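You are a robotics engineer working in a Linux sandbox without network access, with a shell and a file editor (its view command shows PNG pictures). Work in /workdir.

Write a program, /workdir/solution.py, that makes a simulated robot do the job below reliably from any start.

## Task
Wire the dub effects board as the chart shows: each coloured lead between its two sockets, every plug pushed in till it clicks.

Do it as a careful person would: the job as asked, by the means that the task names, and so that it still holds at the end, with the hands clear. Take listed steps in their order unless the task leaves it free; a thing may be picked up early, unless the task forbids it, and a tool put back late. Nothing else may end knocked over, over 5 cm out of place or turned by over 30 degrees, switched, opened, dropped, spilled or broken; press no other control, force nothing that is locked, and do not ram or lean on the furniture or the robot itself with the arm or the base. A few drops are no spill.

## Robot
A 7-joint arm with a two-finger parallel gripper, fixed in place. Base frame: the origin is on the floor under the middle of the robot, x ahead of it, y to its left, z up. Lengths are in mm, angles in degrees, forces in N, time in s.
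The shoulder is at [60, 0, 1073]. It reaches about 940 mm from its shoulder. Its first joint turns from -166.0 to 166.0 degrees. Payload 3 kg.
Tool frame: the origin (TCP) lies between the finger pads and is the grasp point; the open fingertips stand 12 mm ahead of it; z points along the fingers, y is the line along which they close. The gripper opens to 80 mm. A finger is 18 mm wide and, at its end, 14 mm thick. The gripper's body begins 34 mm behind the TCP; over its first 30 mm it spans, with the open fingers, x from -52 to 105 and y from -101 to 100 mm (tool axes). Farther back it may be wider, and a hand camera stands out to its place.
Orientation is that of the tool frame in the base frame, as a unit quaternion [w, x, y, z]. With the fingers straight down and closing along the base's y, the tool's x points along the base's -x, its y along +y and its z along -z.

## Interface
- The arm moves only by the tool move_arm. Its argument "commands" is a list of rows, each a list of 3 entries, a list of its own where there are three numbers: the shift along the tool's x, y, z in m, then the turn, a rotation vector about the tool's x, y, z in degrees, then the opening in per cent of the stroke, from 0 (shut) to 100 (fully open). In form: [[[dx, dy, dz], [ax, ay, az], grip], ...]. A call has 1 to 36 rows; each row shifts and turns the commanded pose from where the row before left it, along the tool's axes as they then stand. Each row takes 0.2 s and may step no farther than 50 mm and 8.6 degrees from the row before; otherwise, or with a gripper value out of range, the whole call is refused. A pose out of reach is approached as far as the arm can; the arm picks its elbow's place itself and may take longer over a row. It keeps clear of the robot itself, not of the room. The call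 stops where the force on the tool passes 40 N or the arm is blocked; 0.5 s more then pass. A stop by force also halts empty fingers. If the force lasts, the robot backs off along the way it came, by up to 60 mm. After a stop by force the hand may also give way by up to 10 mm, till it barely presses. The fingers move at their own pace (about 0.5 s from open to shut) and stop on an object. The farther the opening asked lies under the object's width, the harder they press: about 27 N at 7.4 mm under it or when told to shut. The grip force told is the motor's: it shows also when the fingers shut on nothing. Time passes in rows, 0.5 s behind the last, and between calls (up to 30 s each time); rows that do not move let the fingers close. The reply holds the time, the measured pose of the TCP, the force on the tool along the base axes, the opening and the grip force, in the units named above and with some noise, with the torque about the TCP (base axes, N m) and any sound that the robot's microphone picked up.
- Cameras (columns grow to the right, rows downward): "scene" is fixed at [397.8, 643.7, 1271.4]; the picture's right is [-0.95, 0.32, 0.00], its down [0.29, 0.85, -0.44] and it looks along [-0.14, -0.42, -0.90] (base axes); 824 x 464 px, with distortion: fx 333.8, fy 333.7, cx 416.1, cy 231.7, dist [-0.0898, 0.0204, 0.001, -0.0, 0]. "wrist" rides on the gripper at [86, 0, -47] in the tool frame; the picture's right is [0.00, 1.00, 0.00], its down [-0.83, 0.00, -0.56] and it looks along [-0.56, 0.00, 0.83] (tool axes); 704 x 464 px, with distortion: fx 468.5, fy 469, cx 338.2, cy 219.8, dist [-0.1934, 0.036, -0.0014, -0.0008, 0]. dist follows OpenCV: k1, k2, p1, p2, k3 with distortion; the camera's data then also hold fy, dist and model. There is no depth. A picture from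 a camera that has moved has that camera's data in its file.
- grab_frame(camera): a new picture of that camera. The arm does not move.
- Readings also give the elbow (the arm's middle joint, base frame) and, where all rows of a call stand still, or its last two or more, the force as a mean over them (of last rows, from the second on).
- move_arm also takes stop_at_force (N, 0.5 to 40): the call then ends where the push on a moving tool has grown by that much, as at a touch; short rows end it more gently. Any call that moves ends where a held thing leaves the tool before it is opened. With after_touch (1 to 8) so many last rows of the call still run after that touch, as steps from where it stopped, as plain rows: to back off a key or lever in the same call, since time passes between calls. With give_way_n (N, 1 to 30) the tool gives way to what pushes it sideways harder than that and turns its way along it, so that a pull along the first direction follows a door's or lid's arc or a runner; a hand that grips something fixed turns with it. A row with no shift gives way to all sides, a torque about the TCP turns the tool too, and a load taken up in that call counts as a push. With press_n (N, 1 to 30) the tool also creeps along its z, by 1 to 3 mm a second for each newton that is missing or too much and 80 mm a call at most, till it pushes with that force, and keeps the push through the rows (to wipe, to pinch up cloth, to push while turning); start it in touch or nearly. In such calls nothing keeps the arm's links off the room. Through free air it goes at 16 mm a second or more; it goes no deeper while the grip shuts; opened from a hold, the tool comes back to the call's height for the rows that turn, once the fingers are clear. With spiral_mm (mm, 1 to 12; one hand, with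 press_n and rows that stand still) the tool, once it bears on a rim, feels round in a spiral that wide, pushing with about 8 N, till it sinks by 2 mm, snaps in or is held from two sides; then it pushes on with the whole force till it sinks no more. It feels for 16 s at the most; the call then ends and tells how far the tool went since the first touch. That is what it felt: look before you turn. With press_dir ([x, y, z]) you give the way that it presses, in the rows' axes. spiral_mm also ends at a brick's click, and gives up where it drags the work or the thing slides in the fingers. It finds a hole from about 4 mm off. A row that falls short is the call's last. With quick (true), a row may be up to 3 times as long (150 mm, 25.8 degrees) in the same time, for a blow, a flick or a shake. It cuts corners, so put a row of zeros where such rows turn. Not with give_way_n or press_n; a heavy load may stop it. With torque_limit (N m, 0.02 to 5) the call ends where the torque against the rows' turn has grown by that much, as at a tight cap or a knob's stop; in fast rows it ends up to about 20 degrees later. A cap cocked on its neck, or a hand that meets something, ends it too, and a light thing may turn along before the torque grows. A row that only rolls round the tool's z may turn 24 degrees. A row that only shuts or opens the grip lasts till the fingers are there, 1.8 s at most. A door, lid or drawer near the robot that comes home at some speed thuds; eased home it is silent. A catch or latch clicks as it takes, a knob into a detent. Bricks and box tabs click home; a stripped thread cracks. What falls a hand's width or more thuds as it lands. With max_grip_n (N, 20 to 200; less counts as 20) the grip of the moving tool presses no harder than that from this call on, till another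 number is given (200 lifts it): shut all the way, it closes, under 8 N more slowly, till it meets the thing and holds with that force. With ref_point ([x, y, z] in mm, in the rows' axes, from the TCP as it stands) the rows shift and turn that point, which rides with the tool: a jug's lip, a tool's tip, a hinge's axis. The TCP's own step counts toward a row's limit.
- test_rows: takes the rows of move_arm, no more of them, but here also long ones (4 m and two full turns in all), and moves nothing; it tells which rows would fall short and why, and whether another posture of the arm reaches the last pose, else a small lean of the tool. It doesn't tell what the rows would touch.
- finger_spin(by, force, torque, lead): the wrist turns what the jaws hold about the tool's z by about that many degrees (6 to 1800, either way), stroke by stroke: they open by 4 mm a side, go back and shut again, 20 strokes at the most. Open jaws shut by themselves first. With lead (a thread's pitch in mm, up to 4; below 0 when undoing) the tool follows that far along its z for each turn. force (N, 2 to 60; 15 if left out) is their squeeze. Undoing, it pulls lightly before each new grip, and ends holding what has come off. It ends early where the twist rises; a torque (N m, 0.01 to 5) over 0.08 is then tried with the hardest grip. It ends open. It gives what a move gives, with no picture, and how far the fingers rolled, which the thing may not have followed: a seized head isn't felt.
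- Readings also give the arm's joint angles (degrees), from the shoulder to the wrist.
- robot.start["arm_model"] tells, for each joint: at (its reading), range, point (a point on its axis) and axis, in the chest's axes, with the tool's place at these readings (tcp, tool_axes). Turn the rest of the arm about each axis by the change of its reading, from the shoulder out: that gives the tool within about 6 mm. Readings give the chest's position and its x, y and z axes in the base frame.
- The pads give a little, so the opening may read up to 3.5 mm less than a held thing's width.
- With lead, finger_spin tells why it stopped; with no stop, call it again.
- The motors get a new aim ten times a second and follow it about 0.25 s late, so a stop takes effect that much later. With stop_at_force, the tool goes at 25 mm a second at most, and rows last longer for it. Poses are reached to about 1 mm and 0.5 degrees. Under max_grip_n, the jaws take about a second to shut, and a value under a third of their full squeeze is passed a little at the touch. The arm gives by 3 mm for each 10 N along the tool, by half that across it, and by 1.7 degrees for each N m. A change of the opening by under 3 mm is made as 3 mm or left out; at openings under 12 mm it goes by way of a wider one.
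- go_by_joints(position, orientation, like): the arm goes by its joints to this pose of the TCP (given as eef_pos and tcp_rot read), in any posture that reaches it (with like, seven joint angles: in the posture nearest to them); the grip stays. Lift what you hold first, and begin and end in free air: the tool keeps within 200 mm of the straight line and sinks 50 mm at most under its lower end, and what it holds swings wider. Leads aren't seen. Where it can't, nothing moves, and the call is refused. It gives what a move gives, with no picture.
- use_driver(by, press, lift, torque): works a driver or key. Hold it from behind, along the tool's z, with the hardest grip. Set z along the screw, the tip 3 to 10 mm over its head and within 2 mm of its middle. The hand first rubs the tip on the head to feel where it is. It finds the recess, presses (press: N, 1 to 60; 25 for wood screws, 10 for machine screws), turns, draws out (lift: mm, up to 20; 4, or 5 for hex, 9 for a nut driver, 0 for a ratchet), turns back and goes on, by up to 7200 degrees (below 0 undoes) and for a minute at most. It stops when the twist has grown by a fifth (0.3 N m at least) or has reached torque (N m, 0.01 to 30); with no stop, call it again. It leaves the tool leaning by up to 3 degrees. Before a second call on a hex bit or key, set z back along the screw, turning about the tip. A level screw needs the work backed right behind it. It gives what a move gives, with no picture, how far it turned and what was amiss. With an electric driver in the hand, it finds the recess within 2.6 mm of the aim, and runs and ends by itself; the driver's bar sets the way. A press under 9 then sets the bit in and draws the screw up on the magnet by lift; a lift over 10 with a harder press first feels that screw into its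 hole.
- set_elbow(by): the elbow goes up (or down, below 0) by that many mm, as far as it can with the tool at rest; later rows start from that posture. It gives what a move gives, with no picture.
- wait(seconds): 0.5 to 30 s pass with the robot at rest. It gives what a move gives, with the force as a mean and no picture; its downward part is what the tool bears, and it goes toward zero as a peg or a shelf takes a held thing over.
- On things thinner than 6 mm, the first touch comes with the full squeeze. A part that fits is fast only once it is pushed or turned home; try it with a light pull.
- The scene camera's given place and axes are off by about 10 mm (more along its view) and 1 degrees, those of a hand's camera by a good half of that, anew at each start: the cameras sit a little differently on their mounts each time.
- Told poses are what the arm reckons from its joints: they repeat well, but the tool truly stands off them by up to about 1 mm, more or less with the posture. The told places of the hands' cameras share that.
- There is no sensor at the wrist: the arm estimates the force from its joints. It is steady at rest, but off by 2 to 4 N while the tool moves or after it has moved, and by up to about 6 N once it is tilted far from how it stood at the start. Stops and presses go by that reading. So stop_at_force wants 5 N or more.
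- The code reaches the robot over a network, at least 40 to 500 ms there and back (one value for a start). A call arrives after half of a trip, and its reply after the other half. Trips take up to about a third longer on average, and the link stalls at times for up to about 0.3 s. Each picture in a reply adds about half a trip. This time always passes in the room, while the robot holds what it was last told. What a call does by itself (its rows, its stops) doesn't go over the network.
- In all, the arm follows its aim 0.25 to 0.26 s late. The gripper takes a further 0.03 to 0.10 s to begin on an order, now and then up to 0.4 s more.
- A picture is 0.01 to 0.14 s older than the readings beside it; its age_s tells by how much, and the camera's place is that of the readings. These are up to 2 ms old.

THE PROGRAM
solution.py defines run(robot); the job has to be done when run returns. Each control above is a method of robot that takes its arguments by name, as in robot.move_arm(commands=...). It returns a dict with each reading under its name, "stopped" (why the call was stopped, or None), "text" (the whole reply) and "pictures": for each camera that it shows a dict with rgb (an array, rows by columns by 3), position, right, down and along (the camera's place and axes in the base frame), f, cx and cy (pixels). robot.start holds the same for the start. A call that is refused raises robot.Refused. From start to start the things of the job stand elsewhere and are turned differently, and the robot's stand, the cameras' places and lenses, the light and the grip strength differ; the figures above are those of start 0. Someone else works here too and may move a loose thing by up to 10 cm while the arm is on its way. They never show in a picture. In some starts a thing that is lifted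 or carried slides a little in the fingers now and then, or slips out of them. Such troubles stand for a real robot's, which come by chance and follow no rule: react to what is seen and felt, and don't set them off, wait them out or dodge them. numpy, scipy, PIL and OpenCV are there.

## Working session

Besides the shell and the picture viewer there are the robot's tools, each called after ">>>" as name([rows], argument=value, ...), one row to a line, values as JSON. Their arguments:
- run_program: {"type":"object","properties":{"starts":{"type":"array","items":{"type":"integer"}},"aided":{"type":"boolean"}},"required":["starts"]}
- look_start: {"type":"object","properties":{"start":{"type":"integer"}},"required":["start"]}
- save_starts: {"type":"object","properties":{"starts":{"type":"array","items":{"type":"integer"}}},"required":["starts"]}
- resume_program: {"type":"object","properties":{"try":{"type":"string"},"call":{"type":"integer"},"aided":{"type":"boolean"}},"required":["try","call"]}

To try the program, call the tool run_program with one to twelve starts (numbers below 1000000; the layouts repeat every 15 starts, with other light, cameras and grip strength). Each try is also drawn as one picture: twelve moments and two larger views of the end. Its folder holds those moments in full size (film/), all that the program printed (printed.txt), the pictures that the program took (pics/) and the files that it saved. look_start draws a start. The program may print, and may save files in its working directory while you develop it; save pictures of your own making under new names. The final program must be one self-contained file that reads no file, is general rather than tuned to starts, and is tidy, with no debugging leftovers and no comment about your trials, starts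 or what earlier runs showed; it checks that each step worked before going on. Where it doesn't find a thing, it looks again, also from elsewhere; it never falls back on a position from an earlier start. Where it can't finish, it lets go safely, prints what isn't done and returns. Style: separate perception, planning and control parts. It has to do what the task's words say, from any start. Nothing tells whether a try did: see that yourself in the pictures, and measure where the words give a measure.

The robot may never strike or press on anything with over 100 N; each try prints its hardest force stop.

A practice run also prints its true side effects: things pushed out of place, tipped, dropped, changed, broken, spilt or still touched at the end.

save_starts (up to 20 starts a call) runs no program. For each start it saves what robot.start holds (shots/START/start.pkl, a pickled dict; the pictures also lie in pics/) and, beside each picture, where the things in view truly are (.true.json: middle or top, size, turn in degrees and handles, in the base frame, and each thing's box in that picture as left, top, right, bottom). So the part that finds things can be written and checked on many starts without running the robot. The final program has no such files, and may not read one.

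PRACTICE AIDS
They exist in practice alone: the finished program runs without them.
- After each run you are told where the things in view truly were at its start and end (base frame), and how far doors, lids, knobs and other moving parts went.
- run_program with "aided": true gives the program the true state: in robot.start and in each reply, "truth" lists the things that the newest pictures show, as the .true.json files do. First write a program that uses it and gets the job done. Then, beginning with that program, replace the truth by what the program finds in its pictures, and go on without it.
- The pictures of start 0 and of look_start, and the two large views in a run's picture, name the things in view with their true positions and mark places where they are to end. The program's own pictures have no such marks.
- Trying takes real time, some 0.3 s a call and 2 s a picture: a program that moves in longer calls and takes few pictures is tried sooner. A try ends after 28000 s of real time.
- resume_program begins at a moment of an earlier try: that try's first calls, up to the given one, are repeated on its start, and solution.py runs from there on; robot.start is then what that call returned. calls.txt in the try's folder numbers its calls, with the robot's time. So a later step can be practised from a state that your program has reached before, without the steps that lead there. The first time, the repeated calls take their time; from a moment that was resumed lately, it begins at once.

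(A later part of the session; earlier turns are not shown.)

```bash
cd /workdir && ls && ls runs | tail -20 && wc -l src/*.py && cat src/00_head.py src/10_geometry.py src/20_view.py src/30_board.py
```

```text
dev
pics
runs
shots
solution.py
src
start0
tmp
015_start3
015_start4
015_start5
015_start6
015_start7
015_start8
015_start9
016_start8
017_start10
017_start11
017_start12
017_start13
017_start14
017_start15
017_start16
017_start37
017_start39
017_start9
018_start15
019_start15
   60 src/00_head.py
  142 src/10_geometry.py
   99 src/20_view.py
  124 src/30_board.py
   45 src/35_chart.py
  311 src/40_plugs.py
   24 src/50_sockets.py
  252 src/60_plan.py
  118 src/70_arm.py
  212 src/80_hand.py
  361 src/90_job.py
 1748 total
"""Wire a dub effects board with five patch leads, as its chart shows.

The plugs lie flat and the sockets face up, and the hand is too bulky to make that quarter turn
with one fixed grip. So each plug is taken from above, swung upright between the finger pads by
easing its tip against the side of a pedal or of the mixer, and then pushed home till it clicks.

Parts: shapes, geometry, perception, planning, control, and the job that ties them together.
Lengths are in mm, angles in degrees, forces in N.
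"""
from contextlib import suppress
from copy import copy
from dataclasses import dataclass
from itertools import product

import cv2
import numpy as np
from scipy.optimize import least_squares
from scipy.spatial.distance import cdist
from scipy.spatial.transform import Rotation

# ------------------------------------------------------------------------------------- shapes

COLOURS = ("red", "yellow", "green", "white", "blue")

# The board in its own frame: u runs along the pedals' sockets from SAMPLER to ECHO, v from the
# pedals to the mixer, and heights count from the common top of the pedals and the mixer.
SOCKETS = {
    "SAMPLER IN": (-158, 0), "SAMPLER OUT": (-118, 0), "FILTER IN": (-66, 0), "FILTER OUT": (-26, 0),
    "SIREN GATE": (26, 0), "SIREN OUT": (66, 0), "ECHO IN": (118, 0), "ECHO OUT": (158, 0),
    "CH 1": (-112, 80), "CH 2": (-56, 80), "CH 3": (0, 80), "SEND": (56, 80), "RETURN": (112, 80),
}
DIALS = [(u, 118) for u in (-112, -56, 0, 56, 112)]
PEDAL_U = (-138, -46, 46, 138)
PEDAL_HALF_WIDTH, PEDAL_FRONT, PEDAL_BACK = 39, -97, 19
MIXER_HALF_WIDTH, MIXER_FRONT, MIXER_BACK = 148, 43, 153
PLATE_HALF_WIDTH, PLATE_FRONT, PLATE_BACK, PLATE_TOP = 194, -110, 178, -30
SWITCH_V, SWITCH_RADIUS, SWITCH_HEIGHT = -68, 8, 14
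TABLE_TOP = -40
USUAL_TOP_HEIGHT = 770      # where the search for the board begins; the height is then measured
CHART_HALF_WIDTH, CHART_FOOT, CHART_SLOPE = 330, 185, 1.4       # the chart's stand, behind the mixer

# A plug, as radius over the distance from its tip: pin, barrel, boot.
PIN_LENGTH, PIN_RADIUS = 30.0, 3.17
BARREL_RADIUS, BOOT_RADIUS = 7.5, 4.5
PLUG_MIDDLE = 46.0
CORD_RADIUS = 2.4

# The robot: the hand camera's nominal place and line of sight, and the hand, in the tool frame.
CAMERA_AT = np.array([86.0, 0.0, -47.0])
CAMERA_LOOKS = np.array([-0.562, 0.0, 0.827])
GRIP_POINT = np.array([0.0, 0.0, 5.7])      # where a plug's axis crosses the pads
FINGER_HALF_WIDTH, FINGER_THICKNESS, FINGER_END = 9.0, 14.0, 12.0
HAND_FACES = ((-31, 31, 101, -34), (-52, -28, 20, -38), (74, 105, 14, -38))     # x from, x to, half y, z
RELEASE_OPENING = 24.0
SHOULDER_AT = np.array([60.0, 0.0, 1073.0])
WRIST_MIDDLE, WRIST_PLAY = -45.0, 152.0
AXIAL_GIVE, SIDE_GIVE = 0.4, 0.25       # how far the arm yields to a newton

UP = np.array([0.0, 0.0, 1.0])


# ----------------------------------------------------------------------------------- geometry

def unit(v):
    v = np.asarray(v, float)
    return v / np.maximum(np.linalg.norm(v, axis=-1, keepdims=True), 1e-12)


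def sind(angle):
    return np.sin(np.radians(angle))


def cosd(angle):
    return np.cos(np.radians(angle))


def wrap(angle):
    return (angle + 180.0) % 360.0 - 180.0


def heading(v):
    return float(np.degrees(np.arctan2(v[1], v[0])))


def level(yaw):
    """The level unit vector with this heading."""
    return np.array([cosd(yaw), sind(yaw), 0.0])


def angle_between(a, b):
    return float(np.degrees(np.arccos(np.clip(unit(a) @ unit(b), -1, 1))))


def turn(axis, angle):
    return Rotation.from_rotvec(unit(axis) * np.radians(angle)).as_matrix()


def tool_axes(yaw, lean=0.0):
    """Fingers down, camera side towards `yaw`; a positive lean lowers the camera side."""
    x = level(yaw)
    return np.column_stack([x, np.cross(-UP, x), -UP]) @ turn([0, 1, 0], -lean)


def normals_of(axis):
    """Two unit vectors at right angles to `axis` and to each other."""
    first = unit(np.cross(axis, UP if abs(axis[2]) < 0.9 else [1.0, 0.0, 0.0]))
    return first, np.cross(axis, first)


@dataclass
class Pose:
    """A place and axes (as columns) in the base frame."""
    at: np.ndarray
    axes: np.ndarray

    def world(self, points):
        return np.asarray(points, float) @ self.axes.T + self.at

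    def local(self, points):
        return (np.asarray(points, float) - self.at) @ self.axes

    def shifted(self, by):
        return Pose(self.at + by, self.axes)

    def turned(self, axis, angle, about):
        spin = turn(axis, angle)
        return Pose(about + spin @ (self.at - about), spin @ self.axes)

    def raised_to(self, z):
        return self.shifted(UP * max(0.0, z - self.at[2]))

    @property
    def yaw(self):
        return heading(np.cross(self.axes[:, 1], -UP))

    @property
    def lean(self):
        return float(np.degrees(np.arcsin(-self.axes[2, 0])))


class Board(Pose):
    def __init__(self, origin, yaw):
        super().__init__(np.asarray(origin, float), turn(UP, yaw))

    @property
    def yaw(self):
        return heading(self.axes[:, 0])

    def inward(self, side):
        """The heading from the board's left (-1) or right (1) side to its middle."""
        return self.yaw + 90.0 * (1 + side)

    def point(self, u, v, height=0.0):
        return self.world([u, v, height])

    def socket(self, name):
        return self.point(*SOCKETS[name])

    @property
    def table_z(self):
        return self.at[2] + TABLE_TOP


@dataclass
class Plug:
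    """A plug's tip, and its axis, which points from the cord to the tip."""
    tip: np.ndarray
    axis: np.ndarray
    score: float = 0.0

    def at(self, s):
        """The point(s) on the axis `s` behind the tip."""
        return self.tip - np.multiply.outer(s, self.axis)

    @property
    def middle(self):
        return self.at(PLUG_MIDDLE)

    @property
    def swing(self):
        """In the tool frame: how far the plug points to the camera's side from straight ahead."""
        return heading(self.axis[[2, 0]])

    @property
    def reach(self):
        """In the tool frame: how far the tip stands out from the grip."""
        return float((self.tip - GRIP_POINT) @ self.axis)

    @property
    def offset(self):
        """In the tool frame: how far the axis passes from the pads' middle, towards the camera."""
        return float(np.cross(self.axis, self.tip - GRIP_POINT)[1])

    def seen_from(self, pose):
        return Plug(pose.local(self.tip), self.axis @ pose.axes, self.score)


def held_as(swing, reach, offset):
    """A plug in the tool frame; arrays of the three measures give arrays of tips and axes."""
    axis = np.stack([sind(swing), np.zeros_like(swing), cosd(swing)], -1)
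    return Plug(GRIP_POINT + (reach * axis.T).T + (offset * axis[..., ::-1].T).T * [1, 0, -1], axis)


# ---------------------------------------------------------------------- perception: pictures

class View:
    """One picture with its camera.

    `mount` corrects the told place by a shift and a turn (rad); `table` is the table's colour.
    """

    def __init__(self, picture, mount=np.zeros(6), table=None):
        self.table = table
        self.rgb = np.asarray(picture["rgb"])
        left, _, right = np.linalg.svd(np.column_stack([picture[k] for k in ("right", "down", "along")]))
        self.told = Pose(np.array(picture["position"], float), left @ right)
        self.focal = np.array([picture["f"], picture.get("fy", picture["f"])], float)
        self.centre = np.array([picture["cx"], picture["cy"]], float)
        self.dist = np.array(picture.get("dist", np.zeros(5)), float)
        self.smooth = np.sqrt(cv2.GaussianBlur(self.rgb.astype(np.float32), (0, 0), 0.7) + 4)
        self.linear = cv2.GaussianBlur((self.rgb.astype(np.float32) / 255) ** 2.2, (0, 0), 0.7)
        self.masks = {}
        self.remount(mount)

    def remount(self, mount):
        self.at = self.told.world(mount[:3])
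        self.axes = self.told.axes @ Rotation.from_rotvec(mount[3:]).as_matrix()
        return self

    def seen_from(self, pose):
        """The same picture with its camera placed in another frame."""
        view = copy(self)
        view.at, view.axes = pose.local(self.at), pose.axes.T @ self.axes
        return view

    def pixels(self, points):
        """Where points show in the picture; those far outside the field land far outside it."""
        local = (np.asarray(points, float) - self.at) @ self.axes
        depth = np.maximum(local[..., 2], 1e-3)
        x, y = local[..., 0] / depth, local[..., 1] / depth
        k1, k2, p1, p2, k3 = self.dist
        r2 = np.minimum(x * x + y * y, 3.0)
        gain = 1 + r2 * (k1 + r2 * (k2 + r2 * k3))
        bent = np.stack([x * gain + 2 * p1 * x * y + p2 * (r2 + 2 * x * x),
                         y * gain + 2 * p2 * x * y + p1 * (r2 + 2 * y * y)], -1)
        return np.clip(bent * self.focal + self.centre, -9000, 9000)

    def rays(self, pixels):
        matrix = np.array([[self.focal[0], 0, self.centre[0]], [0, self.focal[1], self.centre[1]], [0, 0, 1]])
        flat = np.asarray(pixels, float).reshape(-1, 2)
        if len(flat):
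            flat = cv2.undistortPointsIter(flat[:, None], matrix, self.dist, None, None, (3, 30, 1e-8))[:, 0]
        return unit(np.column_stack([flat, np.ones(len(flat))]) @ self.axes.T)

    def on_level(self, pixels, z):
        rays = self.rays(pixels)
        return self.at + rays * ((z - self.at[2]) / np.minimum(rays[:, 2], -1e-3))[:, None]

    def inside(self, pixels, margin=0):
        height, width = self.rgb.shape[:2]
        return ((pixels[..., 0] >= margin) & (pixels[..., 0] <= width - 1 - margin)
                & (pixels[..., 1] >= margin) & (pixels[..., 1] <= height - 1 - margin))

    def unwarp(self, image, points):
        """The image's values at a grid of points in space."""
        return sample(image, self.pixels(points))


def sample(image, pixels, outside=0.0):
    """Interpolated values of an image at an array of pixels of any shape."""
    flat = np.asarray(pixels, np.float32).reshape(-1, 2)
    count = len(flat)
    flat = np.pad(flat, ((0, 1024 - count % 1024), (0, 0))).reshape(-1, 1024, 2)
    values = cv2.remap(image, flat, None, cv2.INTER_LINEAR, borderValue=(outside,) * 4)
    return values.reshape((-1,) + image.shape[2:])[:count].reshape(pixels.shape[:-1] + image.shape[2:])


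def grid(frame, us, vs, height=0.0):
    """Points of a frame's plane: rows follow `vs`, columns `us`."""
    u, v = np.meshgrid(us, vs)
    return frame.world(np.stack([u, v, np.full_like(u, height, float)], -1))


def ramp(value, low, high):
    return np.clip((value - low) / (high - low), 0.0, 1.0).astype(np.float32)


def hue_sat_value(rgb):
    hsv = cv2.cvtColor(np.asarray(rgb, np.float32) / 255, cv2.COLOR_RGB2HSV)
    return hsv[..., 0], hsv[..., 1], hsv[..., 2]


def near_hue(hue, middle, full, none):
    return ramp(np.abs(wrap(hue - middle)), none, full)


def tint_of(rgb):
    """How blue and how green colours are, whatever their brightness."""
    red, green, blue = np.moveaxis(np.log(np.asarray(rgb, np.float32) + 2), -1, 0)
    return np.stack([blue - red, green - (red + blue) / 2], -1)


# --------------------------------------------------------------------- perception: the board

def pedal_colours(rgb):
    """How orange, purple and teal each pixel is: the FILTER, SIREN and ECHO pedals."""
    hue, sat, value = hue_sat_value(cv2.GaussianBlur(rgb, (0, 0), 0.8))
    lit = ramp(value, 0.04, 0.10)
    return np.dstack([near_hue(hue, 28, 12, 20) * ramp(sat, 0.55, 0.70) * lit,
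                      near_hue(hue, 272, 25, 40) * ramp(sat, 0.20, 0.35) * lit,
                      near_hue(hue, 172, 25, 40) * ramp(sat, 0.30, 0.45) * lit])


def spot_board(view, z, near=None):
    """The board's rough pose from its three coloured pedals, and how well they fit (up to 1)."""
    cell, span = (5.0, 900.0) if near is None else (2.0, 320.0)
    middle = np.array([0.0, 0.0, z]) if near is None else np.array([near.at[0], near.at[1], z])
    yaws = np.arange(0, 360, 4.0) if near is None else near.yaw + np.arange(-12, 12.1, 1.0)
    steps = np.arange(-span, span + 1, cell)
    plan = view.unwarp(pedal_colours(view.rgb), grid(Board(middle, 0.0), steps, steps))
    pivot = (len(steps) - 1) / 2
    size = (round(2 * PEDAL_HALF_WIDTH / cell) | 1, round((PEDAL_BACK - PEDAL_FRONT) / cell) | 1)
    pitch = round((PEDAL_U[2] - PEDAL_U[1]) / cell)
    best = (None, -1.0)
    for yaw in yaws:
        turned = cv2.warpAffine(plan, cv2.getRotationMatrix2D((pivot, pivot), yaw, 1.0), plan.shape[:2])
        cover = cv2.blur(turned, size)
        fit = (np.roll(cover[..., 0], pitch, 1) + cover[..., 1] + np.roll(cover[..., 2], -pitch, 1)) / 3
        row, column = np.unravel_index(np.argmax(fit), fit.shape)
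        if fit[row, column] > best[1]:
            origin = Board(middle, yaw).point(steps[column] - PEDAL_U[2], steps[row] - (PEDAL_BACK + PEDAL_FRONT) / 2)
            best = (Board(origin, yaw), float(fit[row, column]))
    return best


MARK_CELL = 0.4
NUT_HEIGHT = 0.6
MARKS = np.array([(u, v, NUT_HEIGHT) for u, v in SOCKETS.values()] + [(u, v, 0.0) for u, v in DIALS])


def mark_patterns():
    """Pattern and mask of a socket (a dark hole in a nut) and of a dial (a light ring)."""
    patterns = []
    for outer, inner, shade in ((5.4, 0.0, lambda r: ramp(r, 2.9, 3.9)),
                                (11.5, 6.8, lambda r: np.exp(-((r - 9.1) / 0.8) ** 2) + 0.3 * ramp(r, 9, 10))):
        steps = np.arange(-np.ceil(outer / MARK_CELL), np.ceil(outer / MARK_CELL) + 1) * MARK_CELL
        radius = np.hypot(*np.meshgrid(steps, steps))
        patterns.append((shade(radius).astype(np.float32), ((radius <= outer) & (radius >= inner)).astype(np.float32)))
    return patterns


def peak_of(surface):
    """The highest point of a surface to a fraction of a cell: (column, row), or None at its rim."""
    row, column = np.unravel_index(np.argmax(surface), surface.shape)
    if not (0 < row < surface.shape[0] - 1 and 0 < column < surface.shape[1] - 1):
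        return None
    return np.array([index + 0.5 * (a - c) / min(a - 2 * b + c, -1e-6) for index, (a, b, c) in
                     ((column, surface[row, column - 1:column + 2]), (row, surface[row - 1:row + 2, column]))])


def find_marks(view, board, common, single):
    """{mark: pixel} of the sockets and dials, `common` off as a whole and `single` off each."""
    grey = cv2.cvtColor(view.rgb, cv2.COLOR_RGB2GRAY).astype(np.float32)
    reach, patterns, matches = round((common + single) / MARK_CELL), mark_patterns(), []
    for index, (u, v, height) in enumerate(MARKS):
        pattern, mask = patterns[index >= len(SOCKETS)]
        half = reach + len(pattern) // 2
        steps = np.arange(-half, half + 1) * MARK_CELL
        patch = view.unwarp(grey, grid(board, u + steps, v + steps, height))
        match = np.nan_to_num(cv2.matchTemplate(patch, pattern, cv2.TM_CCOEFF_NORMED, mask=mask), posinf=0, neginf=0)
        matches.append(np.where(np.abs(match) > 1, 0, match))
    near = round(single / MARK_CELL)
    window = np.ones((near | 1, near | 1), np.uint8)
    votes = sum(cv2.dilate(np.maximum(match, 0) ** 4, window) for match in matches)
    votes = cv2.GaussianBlur(votes, (0, 0), near / 3)[near:2 * reach + 1 - near, near:2 * reach + 1 - near]
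    row, column = np.unravel_index(np.argmax(votes), votes.shape)
    found = {}
    for index, match in enumerate(matches):
        part = match[row:row + 2 * near + 1, column:column + 2 * near + 1]
        peak = peak_of(part)
        if peak is not None and part.max() > 0.75:
            offset = (peak + [column, row] - reach) * MARK_CELL
            pixel = view.pixels(board.world(MARKS[index] + [*offset, 0]))
            if view.inside(pixel, 15):
                found[index] = pixel
    return found


def calibrate(views, board):
    """The board's pose and the camera's true mount, fitted to the marks in several views.

    Also returns the number of views in which enough marks agree with the fit.
    """
    fit = np.r_[np.zeros(6), board.at, board.yaw]
    spread = np.array([8, 8, 8, 0.015, 0.015, 0.015])
    good_views = 0
    for common, single in ((22, 5), (6, 2.5), (0.8, 1.6)):
        seen = [(view, find_marks(view.remount(fit[:6]), Board(fit[6:9], fit[9]), common, single)) for view in views]
        seen = [(view, MARKS[list(marks)], np.array(list(marks.values()))) for view, marks in seen if len(marks) >= 4]
        if not seen:
            return board, np.zeros(6), 0

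        def misses(x):
            return [view.remount(x[:6]).pixels(Board(x[6:9], x[9]).world(marks)) - pixels for view, marks, pixels in seen]

        def residuals(x):
            return np.r_[np.concatenate(misses(x)).ravel(), 0.5 * x[:6] / spread]

        for scale in (common / 2, 0.6):
            fit = least_squares(residuals, fit, loss="soft_l1" if scale > 1 else "cauchy", f_scale=scale,
                                x_scale=np.r_[spread, 8, 8, 8, 1]).x
        good_views = sum(np.sum(np.linalg.norm(miss, axis=1) < 2.0) >= 5 for miss in misses(fit))
    for view in views:
        view.remount(fit[:6])
    return Board(fit[6:9], fit[9]), fit[:6], int(good_views)


def table_colour(views, board):
    """The colour in which the camera shows the table: the commonest one beside the board."""
    beside = PLATE_HALF_WIDTH + np.arange(15, 120, 8.0)
    points = grid(board, np.r_[-beside, beside], np.arange(-60, 160, 8.0), TABLE_TOP)
    colours = np.concatenate([view.unwarp(cv2.blur(view.rgb, (5, 5)), points)[view.inside(view.pixels(points), 4)] for view in views])
    alike = cdist(tint_of(colours), tint_of(colours)) < 0.025
    return colours[alike[np.argmax(alike @ colours[:, 1].astype(float))]].mean(axis=0)
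```

```bash
cd /workdir && cat src/90_job.py && cat dev/build.sh dev/resume.sh
```

```text
# ------------------------------------------------------------------------------------ the job

# Views, as (u, v, turned, lean, distance), that fix the board and the hand camera's mount.
SURVEY_VIEWS = ((0, 40, 0, -28, 230), (-60, 40, 55, 0, 260), (0, 40, 0, 14, 260), (60, 40, -55, 0, 260))
# Places (u, v) round which lost leads are looked for.
SEARCH_PLACES = ((-330, 0), (330, 0), (0, 20), (-520, 0), (520, 0), (-400, 160), (400, 160), (0, -130))
# How far (swing, reach, offset) a held plug tends to be from what is expected of it.
SPREAD_PICKED, SPREAD_SWUNG = (5, 2, 1.5), (2.2, 2.2, 1.5)
SPREAD_CARRIED, SPREAD_UPSET = (2.5, 1.4, 0.8), (6, 3, 2)
TRIES_PER_LEAD, ROUNDS = 8, 3


def side_of(socket):
    return 1 if SOCKETS[socket][0] > 0 else -1


class Job:
    """Keeps track of which plugs are home, and chooses the next step from that and from what it sees."""

    def __init__(self, robot):
        self.arm = Arm(robot)
        self.board = self.hand = None
        self.wiring = {}
        self.home = set()           # sockets whose plug has clicked
        self.loose = {}             # socket: how far above home a plug stands that hasn't
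        self.last_seen = {}         # colour: where a free plug of it was
        self.views, self.others = [], []    # the last look round, and the other plugs that it showed
        self.failed_grasps, self.failed_pushes = [], {socket: [] for socket in SOCKETS}

    # ---- finding things

    def find_board(self):
        """Fix the board's pose and the hand camera's mount, starting from the scene camera's picture."""
        arm = self.arm
        arm.opening = 80.0
        for attempt in range(4):
            board, fit = spot_board(arm.look("scene"), USUAL_TOP_HEIGHT)
            if fit < 0.3:
                arm.move(arm.aim.turned(UP, 25, SHOULDER_AT).raised_to(USUAL_TOP_HEIGHT + LEAD_LANDS))
                continue
            views = [Hand(arm, board).view(board.point(0, 20), 15 * attempt, -15, 350)]
            board, _ = spot_board(views[0], USUAL_TOP_HEIGHT, board)
            for u, v, turned, lean, distance in SURVEY_VIEWS:
                pose = view_pose(board.point(u, v), board.yaw - 90 + turned, lean, distance + 20 * attempt)
                arm.move(pose, pose)
                views.append(arm.look())
            board, mount, good_views = calibrate(views, board)
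            if good_views >= 3:
                self.board, self.hand = board, Hand(arm, board)
                arm.mount, arm.table_colour = mount, table_colour(views, board)
                return
        raise Setback("the board wasn't found")

    def find_wiring(self):
        """Read the chart until two pictures agree."""
        readings = []
        for u, distance in product((0, 50, -50, 130, -130), (400, 440)):
            wiring = read_chart(self.hand.view(self.board.point(u, 330, 80), 0, 32, distance))
            if wiring and wiring in readings:
                self.wiring = wiring
                return
            readings.append(wiring)
        raise Setback("the chart couldn't be read")

    def standing(self, but=None):
        return [standing_plug(self.board, socket, self.loose.get(socket, 0.0))
                for socket in self.home | set(self.loose) if socket != but]

    def free_plugs(self, views, colour):
        """The plugs of a colour that the views show outside the sockets, likeliest first."""
        taken = np.array([plug.middle for plug in self.standing()]).reshape(-1, 3)

        def possible(points):
            apart = np.linalg.norm(points[..., None, :2] - taken[:, :2], axis=-1).min(axis=-1, initial=np.inf)
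            return (above_ground(self.board, points, 4.0 * (len(views) == 1)) > BARREL_RADIUS - 3) & (apart > 11)

        count = 2 - sum(socket in self.home or socket in self.loose for socket in self.wiring[colour])
        plugs = find_plugs(views, colour, self.board.table_z, possible) if count else []
        for plug in plugs:      # what seems to float may be a chance match of two cords
            plug.score -= 0.12 * ramp(above_ground(self.board, plug.at(PLUG_BALLS[:, 0])).min(), 8, 20)
        return [plug for plug in best_first(plugs) if plug.score > 0.6][:count]

    def find_leads(self):
        """Note where each lead lies."""
        views = [self.hand.view(self.board.point(side * 350, 0, TABLE_TOP), -10 * side, -12, 390) for side in (-1, 1)]
        for colour in COLOURS:
            plugs = [plug for view in views for plug in self.free_plugs([view], colour)]
            if plugs:
                self.last_seen[colour] = max(plugs, key=lambda plug: plug.score).middle

    def look_round(self, colour, place, turned):
        """Two pictures of a place; returns the colour's plugs there and notes all the others."""
        place = np.array([place[0], place[1], self.board.table_z])
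        self.arm.opening = 80.0
        self.views = [self.hand.view(place, turned + half, -8, 340) for half in (-35, 35)]
        found = {each: self.free_plugs(self.views, each) for each in COLOURS}
        self.others = self.standing() + [plug for each in COLOURS if each != colour for plug in found[each]]
        return [fit_edges(self.views, colour, plug)[0] for plug in found[colour]]

    def choose_plug(self, colour, anchor, attempt):
        """A free plug of the colour that can be grasped, with its grasp; None if there is none."""
        places = [self.last_seen[colour]] if colour in self.last_seen else []
        if anchor:
            u, v = SOCKETS[anchor]
            places += [self.board.point(u + along, v + across) for along, across in
                       ((170 * side_of(anchor), 0), (0, 0), (-170 * side_of(anchor), 0), (0, -150))]
        else:
            places += [self.board.point(u, v) for u, v in SEARCH_PLACES]
        for place in places:
            plugs = self.look_round(colour, place, (0, -20, 20)[attempt % 3])
            options = []
            for plug in plugs:
                others = self.others + [other for other in plugs if other is not plug]
                grasp = plan_grasp(self.board, plug, others, self.views, self.failed_grasps)
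                if grasp and plug.score > 0.72 - 0.015 * attempt:
                    options.append((grasp.cost + 10 * (1 - plug.score), len(options), plug, grasp, others))
            if options:
                _, _, plug, grasp, self.others = min(options)
                return plug, grasp
            if anchor and any(plug.score > 0.75 for plug in plugs):
                break
        return None

    # ---- handling one plug

    def pick_up(self, colour, plug, grasp):
        """Check from close by that the plug is still there, then take it; returns it in the tool frame."""
        hand, arm = self.hand, self.arm

        def seen_again(height):
            hand.hover(grasp, height)
            view = arm.look()
            found = plug_again(view, colour, plug)
            if found is None or np.linalg.norm(found.middle - plug.middle) > 9:
                raise Setback("the plug isn't where it was seen")
            return view, found

        self.last_seen[colour] = plug.middle
        try:
            close_view, _ = seen_again(110)
            plug = fit_edges(self.views + [close_view], colour, plug)[0]
            grasp = plan_grasp(self.board, plug, self.others, [close_view], self.failed_grasps) or grasp
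            _, plug = seen_again(35)
            grasp = plan_grasp(self.board, plug, self.others, [close_view], self.failed_grasps) or grasp
            arm.aim = arm.pose
            arm.opening = grasp.opening
            taken = plug.seen_from(hand.pick(grasp))
        except Setback:
            self.failed_grasps.append(grasp)
            raise
        return hand.measure_grip(colour, taken, SPREAD_PICKED)

    def stand_upright(self, colour, held, side, height):
        """Swing the plug until it points along the fingers."""
        for _ in range(3):
            if not sits_well(held):
                raise Setback("the plug sits badly in the fingers")
            if held.swing < NEARLY_UPRIGHT:
                return held
            self.hand.swing_upright(held, side, height)
            held, height = self.hand.measure_grip(colour, when_swung(held), SPREAD_SWUNG), 0
        raise Setback("the plug doesn't stay upright")

    def push_yaw(self, socket, held, side):
        yaw = plan_push(self.board, socket, held, self.standing(but=socket), side, self.failed_pushes[socket])
        if yaw is None:
            raise Setback("the hand has no room at the socket")
        return yaw

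    def insert(self, colour, socket, held, side):
        """Bring the upright plug over the socket, look at it once more, push it home and let go."""
        hand, spread = self.hand, SPREAD_CARRIED
        for _ in range(3):
            hand.carry(over_socket(self.board, socket, held, self.push_yaw(socket, held, side), 75), OVER_LOOPS)
            held = self.stand_upright(colour, hand.measure_grip(colour, held, spread), side, OVER_LOOPS)
            yaw, spread = self.push_yaw(socket, held, side), SPREAD_UPSET
            try:
                hand.carry(over_socket(self.board, socket, held, yaw, 80), OVER_LOOPS)
                hand.feed_pin(socket, held, yaw)
            except Setback:
                hand.check_carried(self.arm.rise(60, step=8))
            else:
                if hand.push_home(socket):
                    return self.let_go_in(colour, socket)
                height = max(self.arm.pose.world(held.tip)[2] - standing_plug(self.board, socket).tip[2], 0.0)
                if height < PIN_LENGTH - 12:        # deep enough to stand while the fingers take a better hold
                    self.loose[socket] = height
                    held = hand.grip_standing(socket, height + 3, yaw)
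                    if hand.push_home(socket):
                        return self.let_go_in(colour, socket)
                self.pull_out(socket)
            self.failed_pushes[socket].append(yaw)
        raise Setback("the plug didn't go in")

    def let_go_in(self, colour, socket):
        self.home.add(socket)
        self.loose.pop(socket, None)
        self.judge([self.hand.release()], colour, socket)

    def judge(self, views, colour, socket):
        """Bring the record of a socket in line with the pictures; returns the height of its plug."""
        height = height_in_socket(views, self.board, socket, colour)
        if height is not None and socket not in self.home:
            self.loose[socket] = height
        elif height is None and looks_empty(views, self.board, socket):
            self.home.discard(socket)
            self.loose.pop(socket, None)
        return height

    def grip_in(self, socket, height):
        """Go to the plug that stands in a socket and grip it; returns it in the tool frame."""
        yaw = self.push_yaw(socket, UPRIGHT, side_of(socket))
        self.arm.opening = RELEASE_OPENING
        self.hand.go(over_socket(self.board, socket, UPRIGHT, yaw, height + 50))
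        try:
            return self.hand.grip_standing(socket, height, yaw)
        except Setback:
            self.failed_pushes[socket].append(yaw)
            raise

    def pull_out(self, socket):
        self.hand.pull_out(socket)
        self.home.discard(socket)
        self.loose.pop(socket, None)

    def press_in(self, colour, socket):
        """Push home a plug that stands in its socket without having clicked; failing that, put it in afresh."""
        held = self.grip_in(socket, self.loose[socket])
        if self.hand.push_home(socket):
            return self.let_go_in(colour, socket)
        self.pull_out(socket)
        self.insert(colour, socket, held, side_of(socket))

    def anchor_lead(self, colour, held, lies, attempt, farther=0.0):
        """Lay the lead out and put its first plug in."""
        socket, side = plan_anchor(self.wiring[colour], lies)
        path = lay_out_path(self.board, socket, side, farther, (0, -40, 30)[attempt % 3])
        self.hand.lay_out(side, *path)
        self.failed_grasps = []
        self.last_seen[colour] = path[0].at - side * farther * self.board.axes[:, 0]
        self.insert(colour, socket, held, side)

    def lay_out_afresh(self, colour, anchor, attempt):
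        """Pull the first plug out again and lay the lead out farther from the board."""
        held = self.grip_in(anchor, 0.0)
        self.pull_out(anchor)
        self.hand.check_carried(self.arm.move(self.arm.aim.raised_to(self.hand.z(LEAD_HANGS)), stop_at_force=12))
        self.anchor_lead(colour, held, side_of(anchor), attempt, farther=90.0)

    def anchor_of(self, colour):
        return next((socket for socket in self.wiring[colour] if socket in self.home), None)

    def side_for(self, point, anchor):
        """The side of the board at which to handle a plug that is now at this point."""
        u = self.board.local(point)[0]
        return side_of(anchor) if anchor and abs(u) < WALL_U else np.sign(u)

    def next_step(self, colour, attempt):
        """Put one more plug of the lead in."""
        sockets, anchor = self.wiring[colour], self.anchor_of(colour)
        for socket in sockets:
            if socket in self.loose:
                return self.press_in(colour, socket)
        choice = None if anchor and len(self.failed_grasps) >= 4 else self.choose_plug(colour, anchor, attempt)
        if choice is None and anchor is None:
            raise Setback("no plug of the lead can be grasped")
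        if choice is None:
            return self.lay_out_afresh(colour, anchor, attempt)
        side = self.side_for(choice[0].middle, anchor)
        on_board = abs(self.board.local(choice[0].middle)[0]) < WALL_U
        held = self.pick_up(colour, *choice)
        if on_board and not anchor:
            raise Setback("the lead lies on the board")
        held = self.stand_upright(colour, held, side, OVER_LOOPS if on_board else LOW_CARRY)
        if anchor:
            self.insert(colour, next(socket for socket in sockets if socket != anchor), held, side)
        else:
            self.anchor_lead(colour, held, side, attempt)

    def recover(self, colour):
        """After a setback: put down what the fingers hold, rise, and see what the sockets hold."""
        arm, anchor = self.arm, self.anchor_of(colour)
        on_board = abs(self.board.local(arm.pose.at)[0]) < WALL_U
        if arm.opening == 0 and arm.gap > 11:
            side = self.side_for(arm.pose.at, anchor)
            place = plan_resting_place(self.board, arm.pose, side, anchor, self.others, self.views)
            self.hand.put_down(place, 0 if not on_board else OVER_LOOPS if anchor else LEAD_HANGS)
            self.last_seen[colour] = place.at
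        elif arm.opening == 0:
            self.last_seen[colour] = arm.pose.at
            arm.open_to(RELEASE_OPENING)
        self.hand.withdraw()
        if on_board or "pop" in arm.heard:
            self.inspect()

    # ---- the whole

    def inspect(self):
        """Look at all the sockets from three sides; returns those whose clicked plug seems to stand proud."""
        self.arm.opening, self.arm.heard = 80.0, ""
        views = [self.hand.view(self.board.point(u, 40), turned, 10, 350) for u, turned in ((-60, 50), (0, 0), (60, -50))]
        heights = {(colour, socket): self.judge(views, colour, socket) for colour in COLOURS for socket in self.wiring[colour]}
        return [pair for pair, height in heights.items() if pair[1] in self.home and height is not None and height > 3.7]

    def make_sure(self, colour, socket):
        """Look closer at a plug that seems to have lifted since it clicked, and push it back if it has."""
        views = [self.hand.view(self.board.socket(socket), turned, 10, 270) for turned in (-60, -20, 20, 60)]
        height = height_in_socket(views, self.board, socket, colour)
        if height is not None and height > 3.2:
            self.grip_in(socket, height)
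            self.hand.push_home(socket, wiggles=())
            self.let_go_in(colour, socket)

    def unfinished(self):
        return [colour for colour in COLOURS if not self.wiring or not self.home.issuperset(self.wiring[colour])]

    def attempt(self, colour, step, *details):
        """Take a step with a lead; after a setback, get ready for the next."""
        try:
            step(colour, *details)
        except (Setback, self.arm.robot.Refused) as setback:
            print(f"{colour} lead: {setback}; going on from there")
            with suppress(Setback):
                self.recover(colour)

    def wire(self, colour):
        self.failed_grasps = []
        for attempt in range(TRIES_PER_LEAD):
            if colour in self.unfinished():
                self.attempt(colour, self.next_step, attempt)

    def do(self):
        self.find_board()
        self.find_wiring()
        self.find_leads()
        order = plan_order(self.wiring, {colour: self.board.local(place)[0] for colour, place in self.last_seen.items()})
        for _ in range(ROUNDS):
            for colour in order:
                self.wire(colour)
            for colour, socket in self.inspect():
                self.attempt(colour, self.make_sure, socket)
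            if not self.unfinished():
                return

    def stand_clear(self):
        arm = self.arm
        if arm.opening == 0:
            arm.open_to(RELEASE_OPENING)
        arm.move(arm.aim.raised_to(USUAL_TOP_HEIGHT + LEAD_LANDS), step=20)


def run(robot):
    job = Job(robot)
    try:
        job.do()
    except (Setback, robot.Refused) as trouble:
        print(f"Stopped: {trouble}")
    job.stand_clear()
    left = job.unfinished()
    print(f"Not done: the {', '.join(left)} lead" if left else "All five leads are wired.")
#!/bin/bash
cd /workdir; if [ "$1" = final ]; then cat src/*.py > solution.py; else cat src/*.py dev/trace.py > solution.py; fi; python3 -c "import solution" && wc -l solution.py
#!/bin/bash
# resume.sh RUN START 'python statements using j' : builds a solution that goes on from a logged state
cd /workdir; cat src/*.py dev/trace.py > solution.py
python3 - "$1" "$2" "$3" >> solution.py <<'P'
import sys
exec(open('/workdir/dev/load.py').read())
b,m,tc=camof(int(sys.argv[1]),int(sys.argv[2]))
print(f'''
def _do(j):
    j.board=Board({list(map(float,b.at))},{b.yaw}); j.hand=Hand(j.arm,j.board); j.arm.mount=np.array({list(map(float,m))}); j.arm.table_colour=np.array({list(map(float,tc))})
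    j.wiring=dict(red=["SAMPLER OUT","FILTER IN"],yellow=["FILTER OUT","CH 1"],green=["SIREN OUT","CH 2"],white=["ECHO OUT","RETURN"],blue=["ECHO IN","SEND"])
    ALL={{s for p in j.wiring.values() for s in p}}; _G['r'].state.setdefault('time',0); _G['colour']='red'
    {sys.argv[3]}
Job.do=_do; _CAP=9999
''')
P
python3 -c "import solution"
```

>>> resume_program(try="018_start15", call=489, aided=true)

```text
start 15: the program ran to its end; ended at 1230 s after 114 calls; force stops 0; side effects: none; picture: runs/020_start15/film.png
truly, at the start (base frame, mm): green patch lead middle [153.0, 749.0, 733.0]; green plug middle [38.0, 724.0, 737.0], turned -68.0 degrees; green plug middle [53.0, 687.0, 737.0], turned -68.0 degrees; white patch lead middle [246.0, 746.0, 733.0]; white plug middle [143.0, 688.0, 737.0], turned -51.0 degrees; white plug middle [168.0, 657.0, 737.0], turned -51.0 degrees; red patch lead middle [309.0, 645.0, 733.0]; red plug middle [207.0, 616.0, 737.0], turned -80.0 degrees; red plug middle [213.0, 577.0, 737.0], turned -80.0 degrees; blue patch lead middle [596.0, 309.0, 733.0]; blue plug middle [508.0, 231.0, 737.0], turned -37.0 degrees; blue plug middle [539.0, 206.0, 737.0], turned -38.0 degrees; yellow patch lead middle [659.0, 202.0, 733.0]; yellow plug middle [558.0, 143.0, 737.0], turned -50.0 degrees; yellow plug middle [583.0, 112.0, 737.0], turned -50.0 degrees
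truly, at the end (base frame, mm): green patch lead middle [414.0, 483.0, 871.0]; green plug middle [451.0, 386.0, 780.0], turned -9.0 degrees; green plug middle [422.0, 529.0, 779.0], turned 46.0 degrees; white patch lead middle [578.0, 353.0, 823.0]; white plug middle [540.0, 410.0, 779.0], turned 91.0 degrees; white plug middle [516.0, 321.0, 779.0], turned -119.0 degrees; red patch lead middle [285.0, 486.0, 816.0]; red plug middle [321.0, 516.0, 779.0], turned 33.0 degrees; red plug middle [358.0, 479.0, 779.0], turned 87.0 degrees; blue patch lead middle [536.0, 403.0, 812.0]; blue plug middle [501.0, 450.0, 779.0], turned 180.0 degrees; blue plug middle [488.0, 349.0, 779.0], turned -118.0 degrees; yellow patch lead middle [329.0, 519.0, 844.0]; yellow plug middle [386.0, 451.0, 779.0], turned 1.0 degrees; yellow plug middle [382.0, 569.0, 779.0], turned 59.0 degrees
All five leads are wired.
```

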